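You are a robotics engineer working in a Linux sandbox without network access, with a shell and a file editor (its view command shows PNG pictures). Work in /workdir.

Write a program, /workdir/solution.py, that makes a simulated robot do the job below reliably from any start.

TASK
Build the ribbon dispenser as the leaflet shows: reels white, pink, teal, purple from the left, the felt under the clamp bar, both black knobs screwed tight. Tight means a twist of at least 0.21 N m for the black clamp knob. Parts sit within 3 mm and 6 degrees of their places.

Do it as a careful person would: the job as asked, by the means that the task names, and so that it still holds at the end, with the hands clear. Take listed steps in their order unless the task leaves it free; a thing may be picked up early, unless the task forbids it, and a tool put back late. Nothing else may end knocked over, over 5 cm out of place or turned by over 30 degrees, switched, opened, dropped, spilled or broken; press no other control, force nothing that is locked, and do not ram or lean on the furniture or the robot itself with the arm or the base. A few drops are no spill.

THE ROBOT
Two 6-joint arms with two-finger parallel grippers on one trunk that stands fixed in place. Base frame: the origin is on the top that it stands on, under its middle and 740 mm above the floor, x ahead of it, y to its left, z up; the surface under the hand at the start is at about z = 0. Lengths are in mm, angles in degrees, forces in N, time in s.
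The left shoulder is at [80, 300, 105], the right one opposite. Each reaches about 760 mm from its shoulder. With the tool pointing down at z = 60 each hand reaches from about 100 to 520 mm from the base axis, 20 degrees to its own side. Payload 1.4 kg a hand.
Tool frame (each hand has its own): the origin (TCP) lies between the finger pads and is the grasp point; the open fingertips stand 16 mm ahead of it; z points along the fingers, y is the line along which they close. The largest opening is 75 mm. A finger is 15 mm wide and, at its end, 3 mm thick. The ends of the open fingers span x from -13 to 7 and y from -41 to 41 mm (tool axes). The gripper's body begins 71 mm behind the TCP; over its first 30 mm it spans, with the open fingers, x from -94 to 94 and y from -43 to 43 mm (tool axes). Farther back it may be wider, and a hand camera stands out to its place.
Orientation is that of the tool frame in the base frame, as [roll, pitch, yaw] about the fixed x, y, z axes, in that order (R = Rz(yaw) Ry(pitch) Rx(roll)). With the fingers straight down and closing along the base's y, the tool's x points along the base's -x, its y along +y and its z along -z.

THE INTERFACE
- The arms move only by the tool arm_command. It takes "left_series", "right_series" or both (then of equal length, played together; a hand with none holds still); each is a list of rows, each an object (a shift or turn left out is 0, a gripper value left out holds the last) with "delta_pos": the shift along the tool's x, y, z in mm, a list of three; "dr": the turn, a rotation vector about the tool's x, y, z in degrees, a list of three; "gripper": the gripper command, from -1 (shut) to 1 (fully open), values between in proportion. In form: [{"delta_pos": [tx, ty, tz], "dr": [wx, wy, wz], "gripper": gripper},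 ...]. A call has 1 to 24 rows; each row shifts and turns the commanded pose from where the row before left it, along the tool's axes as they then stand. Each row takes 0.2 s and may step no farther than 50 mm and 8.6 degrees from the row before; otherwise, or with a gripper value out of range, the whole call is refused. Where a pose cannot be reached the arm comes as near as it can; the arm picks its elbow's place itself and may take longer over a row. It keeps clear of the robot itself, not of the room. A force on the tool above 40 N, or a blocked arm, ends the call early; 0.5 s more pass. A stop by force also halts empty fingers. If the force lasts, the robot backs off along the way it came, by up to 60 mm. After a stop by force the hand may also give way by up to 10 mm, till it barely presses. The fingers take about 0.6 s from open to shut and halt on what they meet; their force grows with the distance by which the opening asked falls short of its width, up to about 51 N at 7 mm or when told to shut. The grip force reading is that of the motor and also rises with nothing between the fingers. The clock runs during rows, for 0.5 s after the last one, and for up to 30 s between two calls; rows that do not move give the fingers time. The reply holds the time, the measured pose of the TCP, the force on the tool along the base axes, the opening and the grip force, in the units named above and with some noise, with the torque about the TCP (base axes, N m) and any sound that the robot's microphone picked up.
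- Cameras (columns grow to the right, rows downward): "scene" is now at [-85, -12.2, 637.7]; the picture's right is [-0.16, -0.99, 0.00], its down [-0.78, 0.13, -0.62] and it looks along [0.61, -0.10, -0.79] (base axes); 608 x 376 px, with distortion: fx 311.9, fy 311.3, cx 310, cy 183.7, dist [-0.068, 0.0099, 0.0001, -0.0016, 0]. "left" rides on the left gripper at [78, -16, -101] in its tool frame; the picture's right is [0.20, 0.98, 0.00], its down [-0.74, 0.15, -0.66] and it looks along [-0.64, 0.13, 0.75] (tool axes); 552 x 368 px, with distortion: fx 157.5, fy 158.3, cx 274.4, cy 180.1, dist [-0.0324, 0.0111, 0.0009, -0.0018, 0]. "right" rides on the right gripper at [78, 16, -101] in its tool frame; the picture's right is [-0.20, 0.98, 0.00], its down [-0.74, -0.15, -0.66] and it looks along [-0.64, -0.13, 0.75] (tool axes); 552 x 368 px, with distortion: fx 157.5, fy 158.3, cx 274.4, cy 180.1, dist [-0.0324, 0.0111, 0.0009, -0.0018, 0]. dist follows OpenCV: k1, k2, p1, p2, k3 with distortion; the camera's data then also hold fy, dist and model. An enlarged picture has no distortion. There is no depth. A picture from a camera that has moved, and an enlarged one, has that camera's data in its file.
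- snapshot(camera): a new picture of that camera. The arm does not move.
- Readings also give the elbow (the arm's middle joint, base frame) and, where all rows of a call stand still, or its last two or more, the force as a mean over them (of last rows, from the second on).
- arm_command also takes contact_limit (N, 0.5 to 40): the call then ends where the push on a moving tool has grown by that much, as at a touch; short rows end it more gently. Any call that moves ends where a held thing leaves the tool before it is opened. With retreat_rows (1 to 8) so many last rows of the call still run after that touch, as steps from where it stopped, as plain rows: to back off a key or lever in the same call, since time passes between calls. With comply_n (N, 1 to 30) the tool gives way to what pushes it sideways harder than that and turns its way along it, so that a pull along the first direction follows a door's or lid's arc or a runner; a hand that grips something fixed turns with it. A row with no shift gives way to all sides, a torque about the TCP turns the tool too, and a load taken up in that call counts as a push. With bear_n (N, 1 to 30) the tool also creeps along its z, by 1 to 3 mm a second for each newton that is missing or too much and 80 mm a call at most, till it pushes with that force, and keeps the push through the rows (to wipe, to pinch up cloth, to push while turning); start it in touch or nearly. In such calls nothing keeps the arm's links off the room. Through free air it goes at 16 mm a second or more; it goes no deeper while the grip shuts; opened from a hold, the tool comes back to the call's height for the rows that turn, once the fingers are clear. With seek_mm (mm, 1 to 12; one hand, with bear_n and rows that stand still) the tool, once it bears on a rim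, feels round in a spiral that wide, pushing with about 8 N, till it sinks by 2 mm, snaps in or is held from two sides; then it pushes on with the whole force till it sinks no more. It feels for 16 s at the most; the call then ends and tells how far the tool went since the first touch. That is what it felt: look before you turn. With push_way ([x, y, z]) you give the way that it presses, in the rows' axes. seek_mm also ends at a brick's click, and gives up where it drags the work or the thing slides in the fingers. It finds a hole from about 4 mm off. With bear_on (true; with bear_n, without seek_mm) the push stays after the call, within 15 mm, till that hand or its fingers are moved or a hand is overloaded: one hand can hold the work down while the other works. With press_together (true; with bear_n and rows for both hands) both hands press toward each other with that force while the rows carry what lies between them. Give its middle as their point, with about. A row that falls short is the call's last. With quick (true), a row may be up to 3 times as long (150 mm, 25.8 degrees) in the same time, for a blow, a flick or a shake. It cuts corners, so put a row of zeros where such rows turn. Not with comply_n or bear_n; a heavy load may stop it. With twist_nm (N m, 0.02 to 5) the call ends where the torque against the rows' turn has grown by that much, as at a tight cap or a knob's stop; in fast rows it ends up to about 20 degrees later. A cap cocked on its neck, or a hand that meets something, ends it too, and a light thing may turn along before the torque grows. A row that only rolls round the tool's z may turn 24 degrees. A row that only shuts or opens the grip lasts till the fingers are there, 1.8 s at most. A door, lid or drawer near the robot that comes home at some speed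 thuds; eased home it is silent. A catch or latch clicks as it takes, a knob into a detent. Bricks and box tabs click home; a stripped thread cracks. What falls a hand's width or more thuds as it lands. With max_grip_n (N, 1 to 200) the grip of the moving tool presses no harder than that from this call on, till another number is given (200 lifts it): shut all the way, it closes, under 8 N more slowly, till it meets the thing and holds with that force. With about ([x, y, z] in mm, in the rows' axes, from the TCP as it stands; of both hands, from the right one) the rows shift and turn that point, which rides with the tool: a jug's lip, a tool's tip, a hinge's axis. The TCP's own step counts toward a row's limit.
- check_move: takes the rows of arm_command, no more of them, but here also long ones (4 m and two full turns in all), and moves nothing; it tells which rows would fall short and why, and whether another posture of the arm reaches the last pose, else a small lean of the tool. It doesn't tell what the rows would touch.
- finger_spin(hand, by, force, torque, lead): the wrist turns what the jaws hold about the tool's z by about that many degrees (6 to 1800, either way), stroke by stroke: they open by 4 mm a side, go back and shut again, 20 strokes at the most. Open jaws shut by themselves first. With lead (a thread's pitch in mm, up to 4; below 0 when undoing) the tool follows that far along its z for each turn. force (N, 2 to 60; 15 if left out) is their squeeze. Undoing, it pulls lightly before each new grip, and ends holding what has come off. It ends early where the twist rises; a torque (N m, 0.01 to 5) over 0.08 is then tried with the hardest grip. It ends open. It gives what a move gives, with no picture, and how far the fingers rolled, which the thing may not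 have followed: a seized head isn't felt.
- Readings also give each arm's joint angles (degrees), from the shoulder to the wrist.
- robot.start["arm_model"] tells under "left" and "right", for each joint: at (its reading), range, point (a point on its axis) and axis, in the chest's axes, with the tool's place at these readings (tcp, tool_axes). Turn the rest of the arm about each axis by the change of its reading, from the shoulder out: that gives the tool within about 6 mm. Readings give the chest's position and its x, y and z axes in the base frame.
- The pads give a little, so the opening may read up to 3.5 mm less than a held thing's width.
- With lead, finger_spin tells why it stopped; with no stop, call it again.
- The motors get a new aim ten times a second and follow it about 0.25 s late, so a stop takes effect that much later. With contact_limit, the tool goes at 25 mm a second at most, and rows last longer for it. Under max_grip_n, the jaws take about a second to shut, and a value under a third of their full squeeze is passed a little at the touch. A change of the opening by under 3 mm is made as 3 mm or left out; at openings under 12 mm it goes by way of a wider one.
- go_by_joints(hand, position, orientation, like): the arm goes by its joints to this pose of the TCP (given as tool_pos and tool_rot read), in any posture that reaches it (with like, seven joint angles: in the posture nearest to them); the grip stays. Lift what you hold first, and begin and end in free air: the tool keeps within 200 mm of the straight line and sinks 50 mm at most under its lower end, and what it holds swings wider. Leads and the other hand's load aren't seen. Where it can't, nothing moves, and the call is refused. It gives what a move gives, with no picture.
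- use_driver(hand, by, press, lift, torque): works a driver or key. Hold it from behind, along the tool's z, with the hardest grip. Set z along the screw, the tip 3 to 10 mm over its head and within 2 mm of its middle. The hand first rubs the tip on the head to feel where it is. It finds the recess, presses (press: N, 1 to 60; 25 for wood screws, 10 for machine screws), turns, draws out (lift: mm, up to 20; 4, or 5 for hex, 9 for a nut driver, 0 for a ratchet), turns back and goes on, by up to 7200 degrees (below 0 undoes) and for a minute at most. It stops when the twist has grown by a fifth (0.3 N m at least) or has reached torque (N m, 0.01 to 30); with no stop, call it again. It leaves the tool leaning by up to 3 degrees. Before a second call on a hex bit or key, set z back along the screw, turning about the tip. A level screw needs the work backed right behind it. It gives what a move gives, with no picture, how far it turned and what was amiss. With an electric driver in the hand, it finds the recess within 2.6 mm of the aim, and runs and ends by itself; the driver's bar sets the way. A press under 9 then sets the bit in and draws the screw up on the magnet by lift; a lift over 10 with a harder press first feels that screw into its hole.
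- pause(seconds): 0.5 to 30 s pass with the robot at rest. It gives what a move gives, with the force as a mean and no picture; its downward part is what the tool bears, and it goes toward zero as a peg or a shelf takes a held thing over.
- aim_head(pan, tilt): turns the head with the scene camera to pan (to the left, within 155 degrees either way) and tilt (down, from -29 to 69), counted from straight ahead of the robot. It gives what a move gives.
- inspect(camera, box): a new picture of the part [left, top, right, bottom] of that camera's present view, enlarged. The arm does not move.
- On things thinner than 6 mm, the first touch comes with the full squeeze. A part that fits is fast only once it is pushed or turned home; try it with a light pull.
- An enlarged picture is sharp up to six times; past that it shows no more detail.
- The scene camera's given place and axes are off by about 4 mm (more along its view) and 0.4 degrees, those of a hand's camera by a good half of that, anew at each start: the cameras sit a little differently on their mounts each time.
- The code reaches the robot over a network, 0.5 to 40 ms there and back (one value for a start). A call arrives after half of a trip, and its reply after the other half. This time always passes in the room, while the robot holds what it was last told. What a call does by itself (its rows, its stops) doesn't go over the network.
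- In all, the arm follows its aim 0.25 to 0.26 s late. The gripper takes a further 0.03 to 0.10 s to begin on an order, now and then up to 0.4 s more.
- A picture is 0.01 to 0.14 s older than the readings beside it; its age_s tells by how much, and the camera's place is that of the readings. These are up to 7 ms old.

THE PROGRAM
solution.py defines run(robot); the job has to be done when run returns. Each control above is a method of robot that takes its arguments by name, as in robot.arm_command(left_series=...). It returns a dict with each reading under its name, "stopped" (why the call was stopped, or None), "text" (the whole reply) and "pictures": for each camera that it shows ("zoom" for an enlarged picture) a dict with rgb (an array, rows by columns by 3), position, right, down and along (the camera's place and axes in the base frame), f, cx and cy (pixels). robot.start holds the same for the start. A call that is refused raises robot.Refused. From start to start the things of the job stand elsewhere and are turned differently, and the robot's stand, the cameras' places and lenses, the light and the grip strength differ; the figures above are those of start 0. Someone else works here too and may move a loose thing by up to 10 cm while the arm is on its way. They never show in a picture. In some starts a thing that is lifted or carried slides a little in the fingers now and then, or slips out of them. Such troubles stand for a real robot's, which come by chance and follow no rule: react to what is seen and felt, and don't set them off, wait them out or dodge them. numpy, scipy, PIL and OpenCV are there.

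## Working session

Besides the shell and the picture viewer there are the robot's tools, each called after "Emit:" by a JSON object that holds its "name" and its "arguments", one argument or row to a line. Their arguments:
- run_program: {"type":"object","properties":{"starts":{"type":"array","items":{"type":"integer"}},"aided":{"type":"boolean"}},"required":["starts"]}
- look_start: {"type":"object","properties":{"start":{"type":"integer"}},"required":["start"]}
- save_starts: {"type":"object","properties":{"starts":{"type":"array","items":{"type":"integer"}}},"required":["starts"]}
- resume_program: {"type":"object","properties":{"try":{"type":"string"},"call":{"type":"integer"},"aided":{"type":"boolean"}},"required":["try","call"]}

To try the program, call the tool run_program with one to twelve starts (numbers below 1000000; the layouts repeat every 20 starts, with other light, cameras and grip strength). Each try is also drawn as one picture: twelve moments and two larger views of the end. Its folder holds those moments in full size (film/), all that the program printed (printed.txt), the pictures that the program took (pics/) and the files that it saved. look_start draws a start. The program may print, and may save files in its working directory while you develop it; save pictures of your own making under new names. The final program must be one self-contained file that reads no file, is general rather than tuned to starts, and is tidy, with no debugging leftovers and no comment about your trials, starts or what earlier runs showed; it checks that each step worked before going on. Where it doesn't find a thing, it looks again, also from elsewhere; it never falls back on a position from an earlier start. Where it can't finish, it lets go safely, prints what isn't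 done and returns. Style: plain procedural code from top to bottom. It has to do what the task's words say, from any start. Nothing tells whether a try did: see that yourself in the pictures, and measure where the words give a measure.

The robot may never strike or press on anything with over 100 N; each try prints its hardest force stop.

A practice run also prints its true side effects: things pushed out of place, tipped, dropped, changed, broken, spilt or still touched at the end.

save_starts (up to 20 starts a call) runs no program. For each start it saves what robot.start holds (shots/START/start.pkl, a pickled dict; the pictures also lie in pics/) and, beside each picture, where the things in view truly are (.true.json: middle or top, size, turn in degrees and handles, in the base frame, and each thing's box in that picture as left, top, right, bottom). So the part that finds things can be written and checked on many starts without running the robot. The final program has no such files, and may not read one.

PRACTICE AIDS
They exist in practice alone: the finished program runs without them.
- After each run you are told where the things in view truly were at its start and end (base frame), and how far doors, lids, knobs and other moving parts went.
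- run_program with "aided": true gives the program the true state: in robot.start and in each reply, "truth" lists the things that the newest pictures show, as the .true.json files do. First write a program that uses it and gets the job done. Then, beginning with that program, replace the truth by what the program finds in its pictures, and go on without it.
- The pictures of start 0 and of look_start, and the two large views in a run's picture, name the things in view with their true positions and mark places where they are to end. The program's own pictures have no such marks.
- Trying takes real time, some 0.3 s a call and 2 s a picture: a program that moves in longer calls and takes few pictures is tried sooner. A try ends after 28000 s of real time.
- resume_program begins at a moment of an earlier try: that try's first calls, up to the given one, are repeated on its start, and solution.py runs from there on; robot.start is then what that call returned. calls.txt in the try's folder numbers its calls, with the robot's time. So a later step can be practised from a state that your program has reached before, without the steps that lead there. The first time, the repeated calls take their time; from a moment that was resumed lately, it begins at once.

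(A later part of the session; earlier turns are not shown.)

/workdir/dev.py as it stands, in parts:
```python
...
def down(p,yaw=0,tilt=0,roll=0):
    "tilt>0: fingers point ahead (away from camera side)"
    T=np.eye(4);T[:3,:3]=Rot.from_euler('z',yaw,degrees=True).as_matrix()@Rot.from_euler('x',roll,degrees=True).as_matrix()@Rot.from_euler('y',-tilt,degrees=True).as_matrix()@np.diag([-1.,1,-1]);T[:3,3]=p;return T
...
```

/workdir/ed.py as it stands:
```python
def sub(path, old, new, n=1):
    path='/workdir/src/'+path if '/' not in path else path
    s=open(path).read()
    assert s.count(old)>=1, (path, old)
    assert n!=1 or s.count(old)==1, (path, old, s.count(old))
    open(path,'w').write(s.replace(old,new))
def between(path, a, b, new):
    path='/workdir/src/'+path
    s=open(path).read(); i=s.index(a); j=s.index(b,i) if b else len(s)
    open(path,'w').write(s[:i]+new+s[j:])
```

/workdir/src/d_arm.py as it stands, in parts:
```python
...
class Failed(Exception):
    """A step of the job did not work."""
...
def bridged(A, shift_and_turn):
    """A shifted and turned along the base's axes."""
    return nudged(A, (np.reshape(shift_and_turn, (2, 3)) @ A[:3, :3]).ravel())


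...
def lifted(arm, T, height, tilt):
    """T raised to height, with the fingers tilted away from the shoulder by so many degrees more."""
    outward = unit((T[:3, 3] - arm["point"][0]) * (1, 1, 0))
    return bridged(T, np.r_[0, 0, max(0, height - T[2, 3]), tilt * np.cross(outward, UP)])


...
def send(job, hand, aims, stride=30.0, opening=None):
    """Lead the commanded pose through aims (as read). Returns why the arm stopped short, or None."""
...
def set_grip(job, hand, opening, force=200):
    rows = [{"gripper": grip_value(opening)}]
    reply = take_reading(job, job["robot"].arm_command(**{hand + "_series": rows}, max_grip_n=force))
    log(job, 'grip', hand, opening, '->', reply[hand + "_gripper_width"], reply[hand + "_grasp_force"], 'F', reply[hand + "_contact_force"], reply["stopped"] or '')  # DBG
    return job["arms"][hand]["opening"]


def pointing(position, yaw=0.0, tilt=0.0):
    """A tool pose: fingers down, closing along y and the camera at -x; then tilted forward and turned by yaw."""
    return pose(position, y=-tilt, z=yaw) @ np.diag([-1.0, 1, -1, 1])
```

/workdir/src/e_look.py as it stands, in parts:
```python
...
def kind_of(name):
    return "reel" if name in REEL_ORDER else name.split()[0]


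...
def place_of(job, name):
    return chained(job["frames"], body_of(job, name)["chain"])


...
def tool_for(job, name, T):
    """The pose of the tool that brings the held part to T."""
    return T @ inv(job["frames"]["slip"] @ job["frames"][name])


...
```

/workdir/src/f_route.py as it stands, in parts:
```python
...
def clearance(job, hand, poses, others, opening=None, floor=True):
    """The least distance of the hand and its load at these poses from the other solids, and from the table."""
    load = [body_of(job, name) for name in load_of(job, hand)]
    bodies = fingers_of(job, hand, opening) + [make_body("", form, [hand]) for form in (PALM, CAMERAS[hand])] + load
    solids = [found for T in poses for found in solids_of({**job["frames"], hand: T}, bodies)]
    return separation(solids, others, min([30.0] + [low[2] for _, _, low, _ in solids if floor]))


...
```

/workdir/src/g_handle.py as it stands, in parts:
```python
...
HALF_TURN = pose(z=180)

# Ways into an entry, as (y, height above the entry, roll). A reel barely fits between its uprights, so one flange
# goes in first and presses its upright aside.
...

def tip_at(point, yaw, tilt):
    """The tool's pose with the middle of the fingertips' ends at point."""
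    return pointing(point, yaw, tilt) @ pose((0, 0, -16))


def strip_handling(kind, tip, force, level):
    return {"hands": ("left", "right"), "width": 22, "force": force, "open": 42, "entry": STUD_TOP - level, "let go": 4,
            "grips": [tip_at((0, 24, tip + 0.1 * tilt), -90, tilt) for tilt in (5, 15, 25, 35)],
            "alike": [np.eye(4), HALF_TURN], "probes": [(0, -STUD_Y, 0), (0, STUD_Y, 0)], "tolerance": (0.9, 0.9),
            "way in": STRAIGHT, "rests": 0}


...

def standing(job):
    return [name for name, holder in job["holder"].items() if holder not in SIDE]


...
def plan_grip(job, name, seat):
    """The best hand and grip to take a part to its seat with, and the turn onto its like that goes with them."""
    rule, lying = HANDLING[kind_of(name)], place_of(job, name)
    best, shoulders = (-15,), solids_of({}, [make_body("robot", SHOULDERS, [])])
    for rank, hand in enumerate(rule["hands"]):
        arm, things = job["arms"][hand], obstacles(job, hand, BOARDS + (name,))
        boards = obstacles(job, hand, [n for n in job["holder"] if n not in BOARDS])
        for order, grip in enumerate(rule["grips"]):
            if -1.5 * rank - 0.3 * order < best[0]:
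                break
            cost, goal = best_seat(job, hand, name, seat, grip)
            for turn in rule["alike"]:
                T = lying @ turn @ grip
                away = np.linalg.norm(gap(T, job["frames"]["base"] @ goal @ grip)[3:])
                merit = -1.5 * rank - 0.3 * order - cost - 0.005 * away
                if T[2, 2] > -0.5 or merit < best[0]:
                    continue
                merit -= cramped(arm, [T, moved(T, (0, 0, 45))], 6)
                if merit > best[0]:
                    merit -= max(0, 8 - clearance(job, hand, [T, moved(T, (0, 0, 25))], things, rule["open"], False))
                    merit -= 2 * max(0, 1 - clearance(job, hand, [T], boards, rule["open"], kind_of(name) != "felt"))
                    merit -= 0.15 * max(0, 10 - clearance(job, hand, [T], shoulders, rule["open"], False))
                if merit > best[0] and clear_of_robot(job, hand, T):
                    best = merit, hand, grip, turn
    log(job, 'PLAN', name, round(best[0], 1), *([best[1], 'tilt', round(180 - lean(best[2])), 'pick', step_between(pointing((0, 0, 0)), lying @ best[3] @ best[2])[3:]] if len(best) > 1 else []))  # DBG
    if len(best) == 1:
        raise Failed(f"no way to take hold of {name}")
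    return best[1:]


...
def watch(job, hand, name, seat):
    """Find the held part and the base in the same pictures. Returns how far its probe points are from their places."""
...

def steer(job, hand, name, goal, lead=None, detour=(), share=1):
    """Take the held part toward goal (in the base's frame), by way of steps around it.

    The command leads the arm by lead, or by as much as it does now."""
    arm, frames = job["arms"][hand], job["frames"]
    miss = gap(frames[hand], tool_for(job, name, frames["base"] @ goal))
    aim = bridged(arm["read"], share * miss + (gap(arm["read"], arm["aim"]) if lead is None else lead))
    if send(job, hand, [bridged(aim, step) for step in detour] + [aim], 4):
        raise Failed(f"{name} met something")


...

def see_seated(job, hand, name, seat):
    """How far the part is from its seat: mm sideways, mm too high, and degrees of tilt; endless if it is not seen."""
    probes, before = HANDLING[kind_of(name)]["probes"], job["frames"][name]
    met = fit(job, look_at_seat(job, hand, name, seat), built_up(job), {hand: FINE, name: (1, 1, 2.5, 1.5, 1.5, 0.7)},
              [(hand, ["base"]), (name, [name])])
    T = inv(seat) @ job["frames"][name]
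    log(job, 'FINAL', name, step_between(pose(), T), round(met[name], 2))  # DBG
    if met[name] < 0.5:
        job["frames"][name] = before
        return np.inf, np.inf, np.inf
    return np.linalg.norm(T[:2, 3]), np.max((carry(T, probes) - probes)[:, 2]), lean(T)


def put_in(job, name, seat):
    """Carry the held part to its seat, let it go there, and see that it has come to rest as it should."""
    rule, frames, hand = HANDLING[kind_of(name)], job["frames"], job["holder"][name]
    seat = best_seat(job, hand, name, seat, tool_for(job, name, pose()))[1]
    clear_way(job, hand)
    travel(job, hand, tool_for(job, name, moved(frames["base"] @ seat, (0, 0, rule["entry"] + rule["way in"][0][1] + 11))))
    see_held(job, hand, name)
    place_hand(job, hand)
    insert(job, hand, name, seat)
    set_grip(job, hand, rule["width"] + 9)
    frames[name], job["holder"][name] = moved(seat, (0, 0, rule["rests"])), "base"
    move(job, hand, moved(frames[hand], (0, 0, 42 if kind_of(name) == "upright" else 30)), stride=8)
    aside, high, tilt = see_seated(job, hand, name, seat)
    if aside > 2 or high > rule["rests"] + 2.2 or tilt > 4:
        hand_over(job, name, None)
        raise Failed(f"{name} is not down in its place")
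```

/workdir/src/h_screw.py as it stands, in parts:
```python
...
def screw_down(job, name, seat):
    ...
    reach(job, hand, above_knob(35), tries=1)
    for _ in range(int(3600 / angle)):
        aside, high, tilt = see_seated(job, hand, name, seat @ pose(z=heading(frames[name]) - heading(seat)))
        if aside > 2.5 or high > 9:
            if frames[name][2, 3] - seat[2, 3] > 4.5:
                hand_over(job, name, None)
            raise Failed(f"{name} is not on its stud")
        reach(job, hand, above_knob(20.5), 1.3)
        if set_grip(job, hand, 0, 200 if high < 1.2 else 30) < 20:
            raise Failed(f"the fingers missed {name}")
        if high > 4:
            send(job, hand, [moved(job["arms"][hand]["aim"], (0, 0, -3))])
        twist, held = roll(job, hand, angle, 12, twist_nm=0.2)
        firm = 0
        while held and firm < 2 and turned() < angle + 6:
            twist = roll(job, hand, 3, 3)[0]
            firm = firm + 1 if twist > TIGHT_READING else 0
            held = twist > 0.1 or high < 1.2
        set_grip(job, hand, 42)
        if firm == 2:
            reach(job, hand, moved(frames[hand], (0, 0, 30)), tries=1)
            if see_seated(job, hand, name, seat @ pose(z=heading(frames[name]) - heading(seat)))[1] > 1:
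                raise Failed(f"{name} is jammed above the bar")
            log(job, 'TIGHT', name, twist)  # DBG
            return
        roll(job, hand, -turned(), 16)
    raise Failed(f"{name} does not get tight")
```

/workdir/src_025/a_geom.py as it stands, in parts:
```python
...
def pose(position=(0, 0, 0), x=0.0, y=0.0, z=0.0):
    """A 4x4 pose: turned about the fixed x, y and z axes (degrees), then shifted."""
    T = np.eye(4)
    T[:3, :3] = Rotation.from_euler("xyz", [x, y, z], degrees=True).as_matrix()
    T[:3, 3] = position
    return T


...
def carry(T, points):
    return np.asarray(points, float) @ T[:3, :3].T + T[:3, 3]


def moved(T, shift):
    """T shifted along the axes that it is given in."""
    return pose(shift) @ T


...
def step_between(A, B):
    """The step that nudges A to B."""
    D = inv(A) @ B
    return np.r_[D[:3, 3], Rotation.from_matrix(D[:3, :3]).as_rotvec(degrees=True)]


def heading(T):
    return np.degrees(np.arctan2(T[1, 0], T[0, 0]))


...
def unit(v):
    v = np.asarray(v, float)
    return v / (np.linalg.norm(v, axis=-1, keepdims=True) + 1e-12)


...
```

```bash
cd /workdir && cat src/i_find.py src/j_main.py; cat lib.py exp.py ed.py
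```

```text
# ---------------------------------------------------------------- finding the things

# A part's colour against the table's: red over green, blue over green and brightness, all as logarithms.
COLOURS = {"base": (0.32, -0.44, -0.42), "rack": (0.14, -0.28, -0.25), "tray": (0.14, -0.28, -0.25),
           "felt": (-0.56, -0.46, -0.8), "bar": (0.01, 0.02, -0.2), "knob": (0.0, 0.05, -1.35),
           "upright": (0.34, -0.46, -0.8), "white": (0.01, 0.0, -0.05), "pink": (0.57, 0.27, -0.55),
           "teal": (-1.05, 0.04, -1.0), "purple": (0.33, 0.7, -0.65)}

# The ways that a part can rest on a level support, each with the angle after which it looks the same again.
RESTS = {"base": [(pose(), 360)], "rack": [(pose(z=-90), 180)], "tray": [(pose(), 180)],
         "felt": [(pose(), 180)], "bar": [(pose(), 180)],
         "knob": [(pose(), 1), (pose((0, 0, 3), y=28), 360), (pose((-6.5, 0, 13.5), y=90), 180)],
         "upright": [(pose((0, 0, -8)), 180), (pose((0, 39, 5.84), x=90), 360)],
         "reel": [(pose((0, 0, REEL_RADIUS)), 180), (pose((0, 0, 20.5), x=77), 360)]}
OUTLOOKS = [("left", pointing((270, -130, 190), -90, 30), (150, -330)), ("right", pointing((270, 130, 190), 90, 30), (150, 330)),
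            ("right", pointing((330, -380, 170), -10, 15), (380, -400)), ("left", pointing((330, 300, 170), 0, 15), (380, 300)),
            ("left", pointing((370, 20, 160), -35, 15), (400, 0))]
TABLE_CELLS = [(x, y) for y in (0, 220, -220, 440, -440) for x in (380, 160)]


def from_above(job, views):
    """Views from one place, redrawn as if the camera looked straight down, with a pixel for each mm of the table."""
    camera = chained(job["frames"], views[0]["chain"])
    x, y = np.meshgrid(np.arange(-40, 680), np.arange(760, -760, -1))
    table = carry(inv(camera), np.c_[x.ravel(), y.ravel(), np.zeros(x.size)])
    canvas = np.zeros((*x.shape, 3), np.uint8)
    for view in views:
        pixels = np.where(table[:, 2:] > 20, project(view, table), -9).reshape(*x.shape, 2).astype(np.float32)
        cv2.remap(view["rgb"], pixels, None, cv2.INTER_LINEAR, canvas, cv2.BORDER_TRANSPARENT)
    picture = {"rgb": canvas, "f": camera[2, 3], "cx": camera[0, 3] + 40.5, "cy": 760.5 - camera[1, 3]}
    view = make_view(picture, views[0]["chain"] + [inv(camera) @ pose(camera[:3, 3], x=180)])
    red, green, blue = np.log(view["smooth"] + 8).transpose(2, 0, 1)
    tints = np.dstack([red - green, blue - green, (red + green + blue) / 3])
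    middle = tints[260:-260:4, 100:480:4][canvas[260:-260:4, 100:480:4].any(axis=2)]
    low, high = np.percentile(middle[:, 2], (65, 92))
    view["tints"] = tints - np.median(middle[(middle[:, 2] >= low) & (middle[:, 2] <= high)], axis=0)
    view["bare"] = 1 / (1 + (np.linalg.norm(view["tints"][:, :, :2], axis=2) / 0.16) ** 4)
    return view


def likeness(view, name):
    """How well each pixel has the part's colour: the hue counts most, the brightness least."""
    colour = np.array(COLOURS[name.split()[0]], np.float32)
    depth, (u, v) = np.linalg.norm(colour[:2]), unit(colour[:2])
    axes = np.array([(u, v, 0), (-v, u, 0), (0, 0, 1)]).T / (0.1 + 0.35 * depth, 0.1 + 0.12 * depth, 0.45 - 0.25 * colour[2])
    return 1 / (1 + np.sum(((view["tints"] - colour) @ axes.astype(np.float32)) ** 2, axis=2) ** 2)


def pixel_values(image, spots, *layer):
    row, column = (np.clip(spots[..., k] + 0.5, 0, image.shape[-1 - k] - 1).astype(int) for k in (1, 0))
    return image[(*layer, row, column)]


def colour_fit(view, name, alike, outline):
    """How well the inside of an outline has the part's colour. For some, that colour must also end at the outline."""
    if kind_of(name) in ("rack", "tray", "knob"):
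        outward = (7 if name not in BOARDS else 10) * unit(outline - outline.mean(axis=-2, keepdims=True))
        around = pixel_values(view["bare"], outline + outward) if name in BOARDS else 1 - pixel_values(alike, outline + outward)
        return np.sqrt(np.minimum(1, 1.7 * np.mean(pixel_values(alike, outline - outward) * around, axis=-1)))
    trios = np.random.default_rng(0).integers(outline.shape[-2], size=(3, 40))
    return np.sqrt(pixel_values(alike, sum(outline[..., pick, :] for pick in trios) / 3).mean(axis=-1))


def support(job, name, places):
    """The height of the table or board at these places."""
    level = np.zeros(len(places))
    boards = [body_of(job, board) for board in BOARDS if board in job["holder"] and name not in BOARDS]
    for planes, _, _, high in solids_of(job["frames"], boards):
        sides = planes[np.abs(planes[:, 2]) < 0.5]
        level = np.where(np.all(places @ sides[:, :2].T + sides[:, 3] < 0, axis=1), np.maximum(level, high[2]), level)
    return np.where(level > 4, np.maximum(level, BATTEN_TOP), level) if name in THICKNESS else level


def guess_poses(job, view, name, alike, rest, period, centre):
    """For each turn of the resting part, its likeliest place around centre, with a score for its edges and colour."""
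    shifts = np.stack(np.meshgrid(*[np.arange(-120.0, 121, 4)] * 2), axis=2).reshape(-1, 2)
    for other in standing(job):
        if other != name and (other in BOARDS) == (name in BOARDS):
            apart = np.linalg.norm(centre + shifts - place_of(job, other)[:2, 3], axis=1)
            shifts = shifts[apart > (150 if name in BOARDS else 20)]
    shifts = np.c_[shifts, support(job, name, centre + shifts)]
    form, distances, guesses = SHAPES[kind_of(name)], edge_distances(view)[:, 1:-1, 1:-1], []
    size = np.linalg.norm(carry(rest, form["edges"][:, :3])[:, :2], axis=1).max()
    for yaw in np.arange(0, period, np.clip(400 / size, 3, 20)):
        T = pose((*centre, 0), z=yaw) @ rest
        body = make_body(name, form, ["shift", T])
        pixels, normals, weights, slopes = visible_edges({**job["frames"], "shift": pose()}, view, body, [], ["shift"])
        if len(pixels) < 10:
            continue
        pick = np.searchsorted(np.cumsum(weights), np.linspace(0.005, 0.995, 64) * weights.sum())
        pixels, slopes = pixels[pick], slopes[pick, :, :3]
        turn = np.round(np.degrees(np.arctan2(normals[pick, 1], normals[pick, 0])) / 15).astype(int) % 12
        middles = pixels.mean(axis=0) + (shifts @ slopes.mean(axis=0).T)[:, None] + circle(6, count=4)
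        likely = shifts if name in BOARDS else shifts[pixel_values(alike, middles).max(axis=1) > 0.3]
        if len(likely):
            outlines = pixels + (likely @ slopes.reshape(-1, 3).T).reshape(len(likely), -1, 2)
            edges = np.mean(1 / (1 + (pixel_values(distances, outlines, turn) / 3.5) ** 2), axis=1)
            score = edges * colour_fit(view, name, alike, outlines)
            guesses.append((score.max(), moved(T, likely[score.argmax()])))
    return guesses


def judge_pose(job, view, name, alike, T):
    """Refine a guessed pose. Returns how well it then fits (0 to 1), and the pose."""
    frames, others = {**job["frames"], "shift": pose(T[:3, 3])}, scenery(job)
    body, swing = make_body(name, SHAPES[kind_of(name)], ["shift", moved(T, -T[:3, 3])]), 6 if 15 < lean(T) < 80 else 0.3
    spreads = {"shift": np.array([4, 4, 6 if name == "base" else 0.5, swing, swing, 5.0])}
    met = refine(frames, [view], [body], others, spreads, dict(frames))[0][name]
    pixels, _, weights, _ = visible_edges(frames, view, body, others)
    seen = weights.sum() / max(1, visible_edges(frames, view, body, [])[2].sum())
    merit = met * colour_fit(view, name, alike, pixels) * min(1, 0.35 + seen) * (1 - lean(T) / 900) if len(pixels) > 10 else 0.0
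    rivals = [body_of(job, n) for n in standing(job) if n != name and (n in BOARDS) == (name in BOARDS)]
    if separation(solids_of(frames, [body]), solids_of(frames, rivals)) < -6:
        merit = 0.0
    log(job, '   guess', name, round(met, 2), round(seen, 2), round(merit, 2), step_between(pose(), chained(frames, body["chain"])))  # DBG
    return merit, chained(frames, body["chain"])


def locate(job, view, name, cells):
    """How well the part fits at its best pose in a view from above, and that pose."""
    alike, results = likeness(view, name), [(0.0, None)]
    for rest, period in RESTS[kind_of(name)]:
        guesses, chosen = [g for cell in cells for g in guess_poses(job, view, name, alike, rest, period, cell)], []
        for _, T in sorted(guesses, key=lambda guess: -guess[0]):
            if len(chosen) < 4 and all(np.linalg.norm(gap(T, other) * (1, 1, 1, 0.5, 0.5, 0.5)) > 9 for other in chosen):
                chosen.append(T)
        results += [judge_pose(job, view, name, alike, T) for T in chosen]
    return max(results, key=lambda result: result[0])


def survey(job):
    """A sharp view of the whole table from the head, joined from enlarged pictures."""
    width, height = job["whole"]["scene"]["size"]
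    boxes = [[int(x * width), int(y * height), int((x + 0.36) * width), int((y + 0.36) * height)]
             for y in (0.29, 0.64) for x in (0.0, 0.32, 0.64)]
    pictures = [job["robot"].inspect(camera="scene", box=box)["pictures"]["zoom"] for box in boxes]
    return from_above(job, [make_view(picture, ["scene"]) for picture in pictures])


def overview(job, hand, spot):
    """A view from above, taken by a hand's camera."""
    clear_way(job, hand)
    travel(job, hand, spot, 75)
    place_hand(job, hand)
    width, height = job["whole"][hand]["size"]
    boxes = [[int(x * width), 0, int((x + 0.55) * width), int(0.55 * height)] for x in (0.0, 0.45, 0.225)]
    pictures = [job["robot"].inspect(camera=hand, box=box)["pictures"]["zoom"] for box in boxes]
    return from_above(job, [look(job, hand)] + [make_view(picture, job["whole"][hand]["chain"]) for picture in pictures])


def spot_in(job, view, name):
    """Look for a thing in a view from above: where it was, near there, then all over the table. Notes where it lies."""
    frames, least = job["frames"], 0.72 if kind_of(name) in ("knob", "base") else 0.55
    merit, T = judge_pose(job, view, name, likeness(view, name), place_of(job, name)) if name in job["holder"] else (0, None)
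    for cells in ([usual_place(job, name)], TABLE_CELLS):
        if merit < least + 0.1:
            merit, T = max((merit, T), locate(job, view, name, cells), key=lambda result: result[0])
    log(job, 'SPOT', name, round(merit, 2), T is not None and step_between(pose(), T))  # DBG
    if merit > least:
        frames[name], job["holder"][name] = T, None
    return merit > least


def usual_place(job, name):
    """Where to begin looking for a thing: where it was last, else on its board, which lies beside the base."""
    board, side = ("tray", -1) if kind_of(name) in ("tray", "knob", "reel") else ("rack", 1)
    for known in (name, board):
        if known in job["holder"] and (name != "base" or known == name):
            return place_of(job, known)[:2, 3]
    return np.array([300.0, -60]) if name == "base" else carry(job["frames"]["base"], (0, 290 * side, 0))[:2]


def face_table(job):
    """Turn the head to the middle of the table."""
    take_reading(job, job["robot"].aim_head(pan=0, tilt=52))
    picture = job["robot"].snapshot(camera="scene")["pictures"]["scene"]
    job["frames"]["scene"], job["whole"]["scene"] = camera_pose(picture), make_view(picture, ["scene"])


def take_stock(job):
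    """With the arms aside, find the base, the boards and the loose parts that the head can see."""
    for hand in SIDE:
        park(job, hand)
    frames, view = job["frames"], survey(job)
    if spot_in(job, view, "base"):
        frames["scene"] = moved(frames["scene"], (0, 0, -frames["base"][2, 3]))
        frames["base"] = pose((*frames["base"][:2, 3], 0), z=heading(frames["base"]))
    elif "base" not in job["holder"]:
        raise Failed("the base is not to be seen")
    job["lost"] = [name for name in ("rack", "tray", *PARTS) if not job["holder"].get(name) and not spot_in(job, view, name)]
    shot(job, view, [body_of(job, n) for n in job["holder"]], scenery(job))  # DBG


def look_from_elsewhere(job, name):
    """Look for a part that the head cannot see with the hands' cameras, from one side after the other."""
    near = usual_place(job, name)
    for hand, spot, _ in sorted(OUTLOOKS, key=lambda outlook: np.linalg.norm(outlook[2] - near)):
        view = overview(job, hand, spot)
        found = spot_in(job, view, name)
        shot(job, view, [body_of(job, n) for n in job["holder"]], scenery(job))  # DBG
        if found:
            job["lost"].remove(name)
            return
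    raise Failed(f"{name} is nowhere to be seen")


# ---------------------------------------------------------------- the job

def get_ready(job):
    """Raise the hands, place their cameras on them, and swing them aside."""
    for hand, side in SIDE.items():
        start = job["frames"][hand]
        move(job, hand, moved(start, (-20, 0, 150 - start[2, 3])), pointing((200, 440 * side, 150), 0, 12))
        calibrate_mount(job, hand)
    face_table(job)


def next_of(job, kind):
    """Of the like parts that are not done: the one begun with, else the nearest to the base, else one yet to be found."""
    def distance(name):
        if name in job["lost"]:
            return np.inf
        return 0 if job["holder"][name] else np.linalg.norm(gap(job["frames"]["base"], place_of(job, name))[:3])
    return min((name for name in PARTS if name.split()[0] == kind and name not in job["done"]), key=distance)


def back_off(job, keep):
    """Draw the hands up out of the work. A part that is still held is kept, or put back where it came from."""
    for hand, arm in job["arms"].items():
        for name in load_of(job, hand):
            if arm["opening"] < 3:
                hand_over(job, name, None)
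        if not load_of(job, hand) and arm["opening"] < 42:
            set_grip(job, hand, 42)
        if job["frames"][hand][2, 3] < 135:
            move(job, hand, moved(job["frames"][hand], (0, 0, 45)), stride=8)
        for name in load_of(job, hand):
            if not keep or not grips(job, hand, name):
                set_down(job, name, job["came from"])


def mount(job, kind, seat):
    """Put a part of this kind into its seat. After a mishap, look at everything anew and try again."""
    for attempt in range(7):
        name = next_of(job, kind)
        try:
            if attempt:
                back_off(job, keep=attempt % 2)
                take_stock(job)
                name = next_of(job, kind)
            if name in job["lost"]:
                look_from_elsewhere(job, name)
            if job["holder"][name] is None:
                take(job, name, seat)
            if job["holder"][name] in SIDE:
                put_in(job, name, seat)
            if kind == "knob":
                screw_down(job, name, seat)
            return name
        except (Failed, job["robot"].Refused) as mishap:
            log(job, 'MISHAP', mishap)  # DBG
            for c in ('scene', 'left', 'right'): shot(job, look(job, c), [], [])  # DBG
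            checkpoint(job, f'mishap{job["nshot"]}')  # DBG
            print(f"Trying again: {mishap}")
    raise Failed(f"{name} could not be put in")


def check_work(job):
    """With the hands aside, look the dispenser over. A part that has left its seat counts as loose again."""
    for hand in SIDE:
        park(job, hand)
    built = built_up(job)
    met = fit(job, [look(job, "scene", corners_of(job, *built))], built, {"scene": FINE}, [("scene", built)])
    log(job, 'WORK', {k: round(float(v), 2) for k, v in met.items()})  # DBG


STEPS = [("felt", pose((STUD_X, 0, BASE_TOP))), ("bar", pose((STUD_X, 0, BASE_TOP + THICKNESS["felt"]))),
         *(("knob", pose((STUD_X, y, CLAMP_TOP))) for y in (STUD_Y, -STUD_Y)),
         *(("upright", pose((SLOT_X, k * SLOT_PITCH, BASE_TOP - TAB))) for k in range(-2, 3)),
         *((name, pose((SLOT_X, (1.5 - k) * SLOT_PITCH, BASE_TOP - TAB + AXLE_HEIGHT))) for k, name in enumerate(REEL_ORDER))]


def build(job):
    for step, (kind, seat) in enumerate(STEPS):
        if step not in job["done"].values():
            name = mount(job, kind, seat)
            job["done"][name] = step
            checkpoint(job, name.replace(' ', ''))  # DBG
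    check_work(job)


def run(robot):
    job = begin(robot)
    try:
        get_ready(job)
        take_stock(job)
        build(job)
    except (Failed, robot.Refused) as trouble:
        log(job, 'FAILED', trouble)  # DBG
        print("Stopped:", trouble)
        back_off(job, keep=False)
    undone = [name for name in PARTS if name not in job["done"]]
    print("Not done: " + ", ".join(undone) if undone else "The dispenser is built.")
import glob,pickle,os,json,time
_src=''.join(open(f).read() for f in sorted(glob.glob('/workdir/src/*.py')))
exec(compile(_src,'all.py','exec'))
np.set_printoptions(precision=2,suppress=True,linewidth=200)
def overlay(frames,view,bodies,scenery=None,scale=2,gamma=0.8):
    im=(255*(view['rgb'][:,:,::-1]/255.)**gamma).astype(np.uint8); im=cv2.resize(im,None,fx=scale,fy=scale,interpolation=cv2.INTER_CUBIC)
    for b in bodies:
        px,n,w,_=visible_edges(frames,view,b,bodies if scenery is None else scenery)
        if not len(px): continue
        m,c=match_edges(view,px,n,2)
        for p,mm,cc in zip(px,m,c):
            q=tuple(int(v) for v in np.round(((p+0.5)*scale-0.5)*16))
            cv2.circle(im,q,12,(0,255,0) if abs(mm)<1.3 and cc>0.15 else (0,0,255),-1,cv2.LINE_AA,4)
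    return im
def load(f): return pickle.load(open(f,'rb'))
def readpose(r,h): return pose(r[h+'_tool_pos'],*r[h+'_tool_rot'])
def loadshot(f):
    d=load(f); v=d['view']; v['rgb']=cv2.imdecode(d['png'],1); v['smooth']=cv2.GaussianBlur(v['rgb'].astype(np.float32),(0,0),0.8)
    job={'frames':d['frames'],'holder':d['holder'],'arms':d['arms'],'reply':{'t':0}}
    return job,v
import sys; sys.path.insert(0,'/workdir')
from lib import *
def aided(job):
    T=job['robot'].snapshot(camera='scene')['truth']; F=job['frames']; H=job['holder']
    def put(n,c,z,yaw): F[n]=pose((c[0],c[1],z),z=yaw); H[n]=None
    k=u=0
    for t in T:
        n,c=t['name'],t['centre']
        if 'upright' in n and 'board' not in n: put(f'upright {u}',c,8,t['yaw']+90); u+=1
        if 'felt' in n: put('felt',c,16,t['yaw']+90)
        if 'bar' in n: put('bar',c,16,t['yaw']+90)
        if 'knob' in n: put(f'knob {k}',c,t['foot_top_z'][0],0); k+=1
        if n.endswith('reel'): put(n.split()[0],c,34,t['yaw'])
        if n=='board of uprights': put('rack',c,0,t['yaw']+90)
        if n=='board of reels': put('tray',c,0,t['yaw']+90)
        if n=='dispenser base': put('base',c,0,t['yaw']+90)
    log(job,'AIDED',{n:F[n][:3,3].round().tolist() for n in H})
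def truth(job,word,cam='scene'):
    r=job['robot'].snapshot(camera=cam)
    return [(t['name'][:12],np.round(t['centre'],1).tolist(),t.get('yaw'),t.get('foot_top_z')) for t in r['truth'] if word in t['name']]
def extra(r): return ' | '.join(l for l in r['text'].split('\n') if not l.startswith(('left_','right_','chest','head','t:','truth')))[:500]
def sub(path, old, new, n=1):
    path='/workdir/src/'+path if '/' not in path else path
    s=open(path).read()
    assert s.count(old)>=1, (path, old)
    assert n!=1 or s.count(old)==1, (path, old, s.count(old))
    open(path,'w').write(s.replace(old,new))
def between(path, a, b, new):
    path='/workdir/src/'+path
    s=open(path).read(); i=s.index(a); j=s.index(b,i) if b else len(s)
    open(path,'w').write(s[:i]+new+s[j:])
```

```bash
cd /workdir && cp -r src src_029 && cat st.py ms.py sl.py show.sh && python3 st.py 026 | tail -40
```

```text
import sys,re,glob
for d in sorted(glob.glob('runs/'+sys.argv[1]+'*')):
    out=[]; n=0; st=0; name=None; t0=0
    for l in open(d+'/log.txt'):
        w=l.split()
        if len(w)<2: continue
        if w[1]=='PLAN':
            name=w[2][:2]; n=0; st=0; t0=float(w[0])
        if w[1]=='MISS': n+=1; st+=int(w[-1])>0
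        if w[1]=='CHECKPOINT' and 'mishap' not in l: out.append(f"{name}{n}"+(f"s{st}" if st else '')+f"/{float(w[0])-t0:.0f}")
        if w[1]=='MISHAP': out.append('['+' '.join(w[2:])+f' @{w[0]}]')
        if w[1]=='FAILED': out.append('FAILED')
    print(d[5:],' '.join(out))
import sys,re,glob,numpy as np
# compact trace of the insertions: h = hover (aside), D = dip (height), L = lower (height)
kinds=sys.argv[2].split(',')
for d in sorted(glob.glob('runs/'+sys.argv[1]+'*')):
    name=''; out=[]
    for l in open(d+'/log.txt'):
        w=l.split()
        if len(w)<2: continue
        if w[1]=='PLAN':
            name=w[2]
            if name in kinds or (name in('white','pink','teal','purple') and 'reel' in kinds): out.append('|'+name[:2]+':'); on=True
            else: on=False
        if w[1]=='MISS' and on:
            v=np.array(re.search(r'\[(.*?)\]',l).group(1).split(),float)
            out.append({'hover':'h','dip':f' D{float(w[-3]):.1f}({v[0]:.1f},{v[1]:.1f}) ' if float(w[-3])>=3 or len(sys.argv)>3 else ' D ','lower':f"{float(w[-3]):.0f}{'*' if int(w[-1]) else ''} "}[w[-2]])
    print(d[-7:],''.join(out)[:900])
import sys,re,glob
import numpy as np
for d in sorted(sum([glob.glob('runs/'+a+'*') for a in sys.argv[1:]],[])):
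    name=None; held=False; out=[]
    for l in open(d+'/log.txt'):
        w=l.split()
        if len(w)<2: continue
        if w[1]=='PLAN': name=l.split('PLAN ')[1]; name=' '.join(name.split()[:2]) if name.startswith(('upr','knob')) else name.split()[0]; held=False
        if w[1]=='GRIP': held=True
        if w[1]=='FINAL': held=False
        if w[1]=='fit' and name:
            m=re.search(r' (?:'+name+r'|slip): \[([^\]]*)\]',l)
            if m:
                v=np.array(m.group(1).split(),float)
                if np.linalg.norm(v[:3])>(2.5 if held else 8) or np.linalg.norm(v[3:5] if 'knob' in name else v[3:])>(2.5 if held else 6): out.append(f"   {w[0]} {name} {'held' if held else 'lying'} {np.round(v,1)}")
    print(d); print('\n'.join(out[:8]))
#!/bin/bash
# usage: show.sh pattern [dir]
d=${2:-$(ls -d /workdir/runs/* | tail -1)}; echo $d; grep -E "$1" $d/log.txt | cut -c1-${W:-150}
026_start20 fe9s2/60 ba11/45 kn8/202 [knob 1 is jammed above the bar @497.7] kn4s1/207 up8/47 up15/55 up5/30 up8/38 up4/29 wh8/46 pi8/39 te7/39 pu7/34
026_start27 fe36s4/140 ba8/35 kn8/203 kn4/177 up20/77 up5/29 up4/28 up4/27 up7/31 wh9/48 pi8/39 te7/37 pu6/30
026_start41 fe8s1/58 ba9s1/38 kn5/196 kn4/181 up20/78 up5/30 up8/40 up3/24 up7/33 wh13/59 pi9/51 te7/38 pu7/36
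026_start42 [felt does not go in @272.9] [the left arm was stopped on its way @281.2] [felt is nowhere to be seen @330.7] [felt is nowhere to be seen @385.8] [felt is nowhere to be seen @440.9] [felt is nowhere to be seen @497.1] [felt is nowhere to be seen @553.8] FAILED
026_start43 fe24s7/111 ba5/29 kn6/190 kn4/174 up3/27 up4/27 up8/40 up4/27 up5/30 wh7/40 pi6/34 te6/35 pu7/34
026_start46 fe12s1/71 ba10s1/45 kn14/214 kn4/191 up27/95 up22/76 up6/33 up8/35 up8/39 wh7/39 pi9/41 te8/45 pu8/38
026_start49 fe27s8/123 [the left arm was stopped on its way @151.4] ba11s4/57 kn8/200 kn13/208 up5/31 up19/72 up5/32 up3/27 up4/30 wh8/55 pi10/42 te7/39 pu9/45
026_start50 fe6/56 ba8/39 kn4/187 kn3/194 up4/27 up3/24 up16/67 up6/35 up8/37 wh5/40 pi7/47 te7/39 pu8/47
026_start53 fe21s5/101 ba7/37 kn8/198 kn4/179 [upright 4 does not go in @634.2] up42/162 up4/31 up5/31 up8/35 up4/27 wh7/42 pi7/44 te8/39 pu8/42
026_start55 fe18s4/88 ba7s1/38 kn4/186 kn3/184 up12/55 up7/35 up5/30 up9/40 up6/29 wh9/46 pi6/36 te7/38 pu9/49
```

```bash
cd /workdir && cat > /tmp/e1.py <<'EOF'
import sys; sys.path.insert(0,'/workdir')
from ed import *
between('g_handle.py', '# Ways into an entry', 'def tip_at', '''# Ways into an entry: poses counted from it, of which the first is still clear above it.
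# An upright's tab fits its slot closely, so one corner goes in first and slides into the slot's corner.
# A reel barely fits between its uprights, so one flange goes in first and presses its upright aside.
STRAIGHT = [pose((0, 0, 4.5)), pose((0, 0, -5))]
CORNER_FIRST = [pose(point, -7, -4) for point in ((2.5, -2.2, 6.5), (2.5, -2.2, -1), (-2.5, 2.5, -4))] + [pose((-1, 1, -7))]
FLANGE_FIRST = [pose(point, 12) for point in ((0, -1.5, 10.5), (0, -1.5, 3.3), (0, -7.3, 2.8), (0, -7.3, -6))]


''')
between('g_handle.py', 'def strip_handling', 'def standing', '''def strip_handling(force, level, deep, let_go):
    """On its battens a strip can be taken with the fingertips below it; on a flat top it cannot."""
    return {"hands": ("left", "right"), "width": 22, "force": force, "open": 42, "entry": STUD_TOP - level, "let go": let_go,
            "grips": [tip_at((0, 24, tip + 0.1 * tilt), -90, tilt) for tip in (-deep, 0.5) for tilt in (5, 15, 25, 35)],
            "alike": [np.eye(4), HALF_TURN], "probes": [(0, -STUD_Y, 0), (0, STUD_Y, 0)], "tolerance": (0.9, 0.9),
            "way in": STRAIGHT, "rests": 0}


HANDLING = {
    "felt": strip_handling(15, BASE_TOP, 4, 8.5),
    "bar": strip_handling(35, BASE_TOP + THICKNESS["felt"], 2, 4.5),
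    "knob": {"hands": ("right", "left"), "width": 26, "force": 35, "open": 44, "entry": STUD_TOP - CLAMP_TOP, "let go": 7,
             "grips": [tip_at((0, 0, 2 + 0.1 * abs(tilt)), 0, tilt) for tilt in (5, 20, 35, -8, -20, -32, 48)],
             "alike": [pose(z=turn) for turn in range(0, 360, 20)], "probes": [(0, 0, 0)], "tolerance": (0.8, 0.8),
             "way in": STRAIGHT, "rests": 5.7},
    "upright": {"hands": ("left", "right"), "width": 11.5, "force": 200, "open": 28, "entry": TAB, "let go": 1.3,
                "grips": [pointing((14, 0, 62), 0, tilt) for tilt in (25, 32, 40, 48)], "alike": [np.eye(4), HALF_TURN],
                "probes": [(-30, 0, 0), (30, 0, 0)], "tolerance": (1.3, 1.2), "way in": CORNER_FIRST, "rests": 0},
    "reel": {"hands": ("right", "left"), "width": 29.5, "force": 30, "open": 46, "entry": 39.7, "let go": 9,
             "grips": [tip_at((0, 0, 13), 0, tilt) for tilt in (25, 32, 40, 48)],
             "alike": [flip @ pose(y=turn) for flip in (np.eye(4), HALF_TURN) for turn in range(0, 360, 15)],
             "probes": [(-9, 0, -24), (9, 0, -24)], "tolerance": (1.5, 1.2), "way in": FLANGE_FIRST, "rests": 0}}


''')
sub('g_handle.py', '''clearance(job, hand, [T], boards, rule["open"], kind_of(name) != "felt"))''', '''clearance(job, hand, [T], boards, rule["open"]))''')
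between('g_handle.py', 'def steer', 'def see_seated', '''def steer(job, hand, name, goal, lead=None, detour=(), share=1.0):
    """Take the held part toward goal (in the base's frame), with the steps of a detour laid over the way.

    The command leads the arm by lead, or by as much as it does now."""
    arm, frames = job["arms"][hand], job["frames"]
    miss = gap(frames[hand], tool_for(job, name, frames["base"] @ goal))
    aim = bridged(arm["read"], share * miss + (gap(arm["read"], arm["aim"]) if lead is None else lead))
    whole = gap(arm["aim"], aim)
    way = [bridged(arm["aim"], whole * k / len(detour) + step) for k, step in enumerate(detour, 1)]
    if send(job, hand, way + [aim], 4):
        raise Failed(f"{name} met something")


def line_up(job, hand, name, hover):
    """Bring the held part to hover. It arrives by the same stroke each time, so that the joints' friction repeats."""
    across = unit(np.cross(UP, job["frames"][hand][:3, 3] - job["arms"][hand]["point"][0]))
    stroke = [np.r_[10 * UP + 4 * across, 1.5, 1.5, 2], np.r_[10 * UP, 0, 0, 0]]
    watch(job, hand, name, hover)
    share = 1.0
    for _ in range(6):
        steer(job, hand, name, hover, detour=stroke, share=share)
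        miss = watch(job, hand, name, hover)
        aside = np.max(np.abs(miss[:, :2]) / HANDLING[kind_of(name)]["tolerance"])
        log(job, 'MISS', step_between(job["frames"]["base"] @ hover, place_of(job, name)), round(aside, 1), 'hover', 0)  # DBG
        if aside < 1 and np.abs(miss[:, 2]).max() < 2.5:
            break
        share = 0.7 if np.abs(miss).max() < 2.5 else 1.0


def dip(job, hand, name, way, lead):
    """Lead the part along a way into its entry. Returns whether it went in."""
    for goal in way:
        steer(job, hand, name, goal, lead)
    miss = watch(job, hand, name, way[-1])
    log(job, 'MISS', step_between(job["frames"]["base"] @ way[-1], place_of(job, name)), round(miss[:, 2].max(), 1), 'dip', 0)  # DBG
    if 3 <= miss[:, 2].max() < 4.6:
        steer(job, hand, name, way[-1])
        miss = watch(job, hand, name, way[-1])
        log(job, 'MISS', step_between(job["frames"]["base"] @ way[-1], place_of(job, name)), round(miss[:, 2].max(), 1), 'dip', 0)  # DBG
    return miss[:, 2].max() < 3 and np.abs(miss[:, :2]).max() < 4


def lower(job, hand, name, seat, lead):
    """Lower the part that has entered; where it catches, shake it under a light push. Returns whether it is down."""
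    rule, stuck = HANDLING[kind_of(name)], 0
    height = step_between(job["frames"]["base"] @ seat, place_of(job, name))[2]
    for step in range(12):
        goal = moved(seat, (0, 0, max(height - (5 if stuck else 11), rule["let go"] - 6)))
        star = [np.r_[carry(pose(z=160 * k + 50 * step), (7, 0, 0)), 0, 0, 0] for k in range(5) if stuck]
        steer(job, hand, name, goal, lead, star)
        miss = watch(job, hand, name, seat)[:, 2]
        log(job, 'MISS', step_between(job["frames"]["base"] @ seat, place_of(job, name)), round(miss.max(), 1), 'lower', stuck)  # DBG
        if miss.max() < rule["let go"] + 0.3 * stuck:
            return True
        stuck, height = stuck + 1 if height - miss.mean() < 1.5 else 0, miss.mean()
        if stuck > 3:
            break
    return False


def insert(job, hand, name, seat):
    """Feed the held part into its seat. Where it catches, lift it and try again a little to the side."""
    arm, rule = job["arms"][hand], HANDLING[kind_of(name)]
    for attempt in range(8):
        dither = carry(pose(z=137 * attempt), (0.4 * ((attempt + 2) // 4), 0, rule["entry"]))
        hover, *way = [seat @ moved(T, dither) for T in rule["way in"]]
        line_up(job, hand, name, hover)
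        above, lead = arm["aim"], gap(arm["read"], arm["aim"])
        if dip(job, hand, name, way, lead) and lower(job, hand, name, seat, lead):
            return
        if send(job, hand, [lifted(arm, arm["aim"], above[2, 3] + 8, 0), above], 4):
            break
    raise Failed(f"{name} does not go in")


''')
sub('g_handle.py', '''rule["entry"] + rule["way in"][0][1] + 11)''', '''rule["entry"] + rule["way in"][0][2, 3] + 11)''')
sub('h_screw.py', 'set_grip(job, hand, 0, 200 if high < 1.2 else 30)', 'set_grip(job, hand, 0, 200 if high < 2.2 else 30)')
sub('h_screw.py', 'held = twist > 0.1 or high < 1.2', 'held = twist > 0.1 or high < 1.2')
sub('h_screw.py', 'heading(seat)))[1] > 1:', 'heading(seat)))[1] > 2:')
EOF
python3 /tmp/e1.py && python3 -c "import lib" && python3 ms.py 026 upright | head -12; python3 ms.py 026 felt,bar
```

```text
start20 |up:hhhhhh D -0 |up:hhhhhh D5.0(-1.0,0.2) hhhhhh D 0 |up:hhh D 0 |up:hhhhhh D -0 |up:hh D 1 
start27 |up:hh D4.5(0.3,1.1) hhhh D4.6(-0.6,-0.2) hhhh D4.6(0.3,-0.9) hhhh D 1 -0 |up:hhh D -0 |up:hh D 1 |up:hh D 0 |up:hhhh D 3 -0 
start41 |up:hh D7.8(-0.6,-2.1) hhhh D4.0(0.3,-0.4) hhh D4.1(-0.2,-0.0) hhhhhh D -0 |up:hhh D 0 |up:hhhhhh D -0 |up:h D 1 |up:hhhh D 5 1 
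start42 
start43 |up:h D -0 |up:hh D -0 |up:hh D3.4(0.2,-0.3) hh D 2 -0 |up:hh D -0 |up:hhh D 0 
start46 |up:hhhh D4.4(-0.6,0.3) hhhhhh D4.2(-2.1,0.3) hhhhhh D4.7(-1.2,-2.7) hhhhhh D -0 |up:hhhhhh D5.1(-2.2,2.0) hhhhhh D4.9(-1.8,1.6) hhhhhh D 0 |up:hhhh D -0 |up:hhhhh D3.0(0.6,0.1) 4 0 |up:hhhhhh D 0 
start49 |up:hh D 2 -0 |up:hhhhhh D3.4(0.2,-0.3) hhh D5.1(-1.5,-2.2) hhhhhh D 0 |up:hhh D -0 |up:h D 0 |up:hh D -0 
start50 |up:hh D 0 |up:h D -0 |up:hh D4.3(-0.9,0.0) hhhh D3.2(0.5,0.0) hh D3.4(0.2,0.1) hhh D -0 |up:hhhh D -0 |up:hhhhhh D -0 
start53 |up:hhhhhh D4.2(0.1,-0.6) hh D4.1(-0.2,-0.3) h D3.7(0.7,-0.0) hhh D3.6(0.6,-0.5) h D4.1(-0.7,-0.4) hhhhh D3.1(0.8,0.1) hh D5.6(-0.6,0.6) hh D4.4(-0.8,-0.1) hhhhhh D3.3(0.6,-0.1) hh D 2 -0 |up:hh D -0 |up:hhh D -0 |up:hhhhh D 3 -0 |up:hh D 1 
start55 |up:hh D4.2(0.1,-0.9) hhhhh D4.5(-0.3,-0.1) h D -0 |up:hhhh D 3 -0 |up:hhh D 1 |up:hhh D5.2(1.0,-0.5) hh D 4 0 |up:hhh D 2 -1 
start20 |fe:hh D 17 14 13 13* 10* 4 |ba:hhhhhh D 11 8 5 4 
start27 |fe:hh D3.9(-0.3,-0.3) hhhh D3.4(0.7,-1.0) hhhhh D3.6(-0.1,-0.6) h D3.7(0.5,0.4) h D 16 11 11 11* 11 11* 11* 11* hh D3.2(0.5,-0.6) h D 16 11 6 5 1 |ba:hhhh D 11 6 2 
start41 |fe:hh D 16 10 5 4 3* |ba:hh D 13 10 8 8 6* 1 
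start42 |fe:hhhh D3.1(-0.4,-0.3) hh D4.0(0.7,-0.3) hhh D 18 15 13 13 13* 11* 6 5 6* 7* 8* hhhh D5.2(0.4,-0.6) hhhh D 15 14 10* 5 6 7* 6* 6* hhhh D 15 13 14 11* 8 5 5 7* 6* 7* hh D 15 13 11* 9 9 7* 6* 7* hhhhhh D5.1(0.1,0.1) 
start43 |fe:hh D 15 9 5 5 7* 8* 7* hh D4.0(-0.4,-0.9) h D 15 12 12 12* 10* 6 4 4* 5* |ba:hh D 10 4 
start46 |fe:hhh D3.2(0.1,-0.6) hh D 16 14 13 10* 4 |ba:hhhh D 12 7 5 5 3* 
start49 |fe:hh D 13 12 12 12* 12 12* 12 12* 12 12* 12 12* hhhhh D 13 12 12 12* 12* 4* |ba:|ba:hh D 11 7 7 5* 6 5* 5* 2* 
start50 |fe:hh D 13 5 1 |ba:hhhhh D 8 2 
start53 |fe:hhh D 18 13 12 12* 12* 12* hh D3.9(-0.1,-0.7) h D 14 11 11 11 12* 3* |ba:hhh D 10 6 3 
start55 |fe:hh D 19 15 12 12 12* 12* 12* hh D 15 12 12 7* 3 |ba:hh D 11 7 6 3* 
```

```bash
cd /workdir && grep -h WORK runs/026*/log.txt | cut -c1-330 | sed "s/'//g; s/upright /u/g; s/knob /k/g"; grep -h -A1 "WORK" runs/026_start20/log.txt | head -3; ls runs/026_start20/o | tail -2
```

```text
 888.5 WORK {base: 0.89, felt: 1.0, bar: 0.99, k1: 0.74, k2: 0.72, u1: 0.83, u2: 0.95, u3: 0.86, u4: 0.75, u5: 0.82, white: 0.82, pink: 0.96, teal: 0.92, purple: 0.94}
 916.7 WORK {base: 0.65, felt: 0.98, bar: 0.97, k1: 0.76, k2: 0.82, u1: 0.92, u2: 0.95, u3: 0.93, u4: 0.93, u5: 0.46, white: 0.87, pink: 0.95, teal: 0.93, purple: 0.97}
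 879.4 WORK {base: 0.97, felt: 1.0, bar: 1.0, k1: 0.84, k2: 0.82, u1: 0.95, u2: 0.94, u3: 0.59, u4: 0.91, u5: 0.95, white: 0.71, pink: 0.96, teal: 0.95, purple: 0.97}
 819.8 WORK {base: 0.92, felt: 1.0, bar: 0.98, k1: 0.88, k2: 0.55, u1: 0.92, u2: 0.95, u3: 0.96, u4: 0.93, u5: 0.74, white: 0.68, teal: 0.93, purple: 0.95, pink: 0.91}
 979.7 WORK {base: 0.96, felt: 1.0, bar: 1.0, k1: 0.8, k2: 0.82, u1: 0.95, u2: 0.8, u3: 0.91, u4: 0.95, u5: 0.61, white: 0.92, pink: 0.95, teal: 0.94, purple: 0.96}
1001.5 WORK {base: 0.98, felt: 0.82, bar: 0.97, k1: 0.65, k2: 0.78, u1: 0.95, u2: 0.42, u3: 0.78, u4: 0.66, u5: 0.96, white: 0.69, pink: 0.93, teal: 0.91, purple: 0.98}
 891.9 WORK {base: 0.86, felt: 0.37, bar: 0.99, k1: 0.52, u1: 0.95, u2: 0.72, u3: 0.85, u4: 0.75, u5: 0.95, white: 0.74, teal: 0.93, purple: 0.53, k2: 0.77, pink: 0.65}
 982.8 WORK {base: 0.88, felt: 1.0, bar: 0.99, k1: 0.8, k2: 0.89, u1: 0.95, u2: 0.89, u3: 0.86, u4: 0.88, u5: 0.7, white: 0.81, pink: 0.96, teal: 0.93, purple: 0.97}
 870.3 WORK {base: 0.97, felt: 1.0, bar: 1.0, k1: 0.82, k2: 0.61, u1: 0.95, u2: 0.93, u3: 0.87, u4: 0.97, u5: 0.67, white: 0.82, pink: 0.96, teal: 0.97, purple: 0.95}
 888.5 WORK {'base': 0.89, 'felt': 1.0, 'bar': 0.99, 'knob 1': 0.74, 'knob 2': 0.72, 'upright 1': 0.83, 'upright 2': 0.95, 'upright 3': 0.86, 'upright 4': 0.75, 'upright 5': 0.82, 'white': 0.82, 'pink': 0.96, 'teal': 0.92, 'purple': 0.94}
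285.jpg
285.pkl
```

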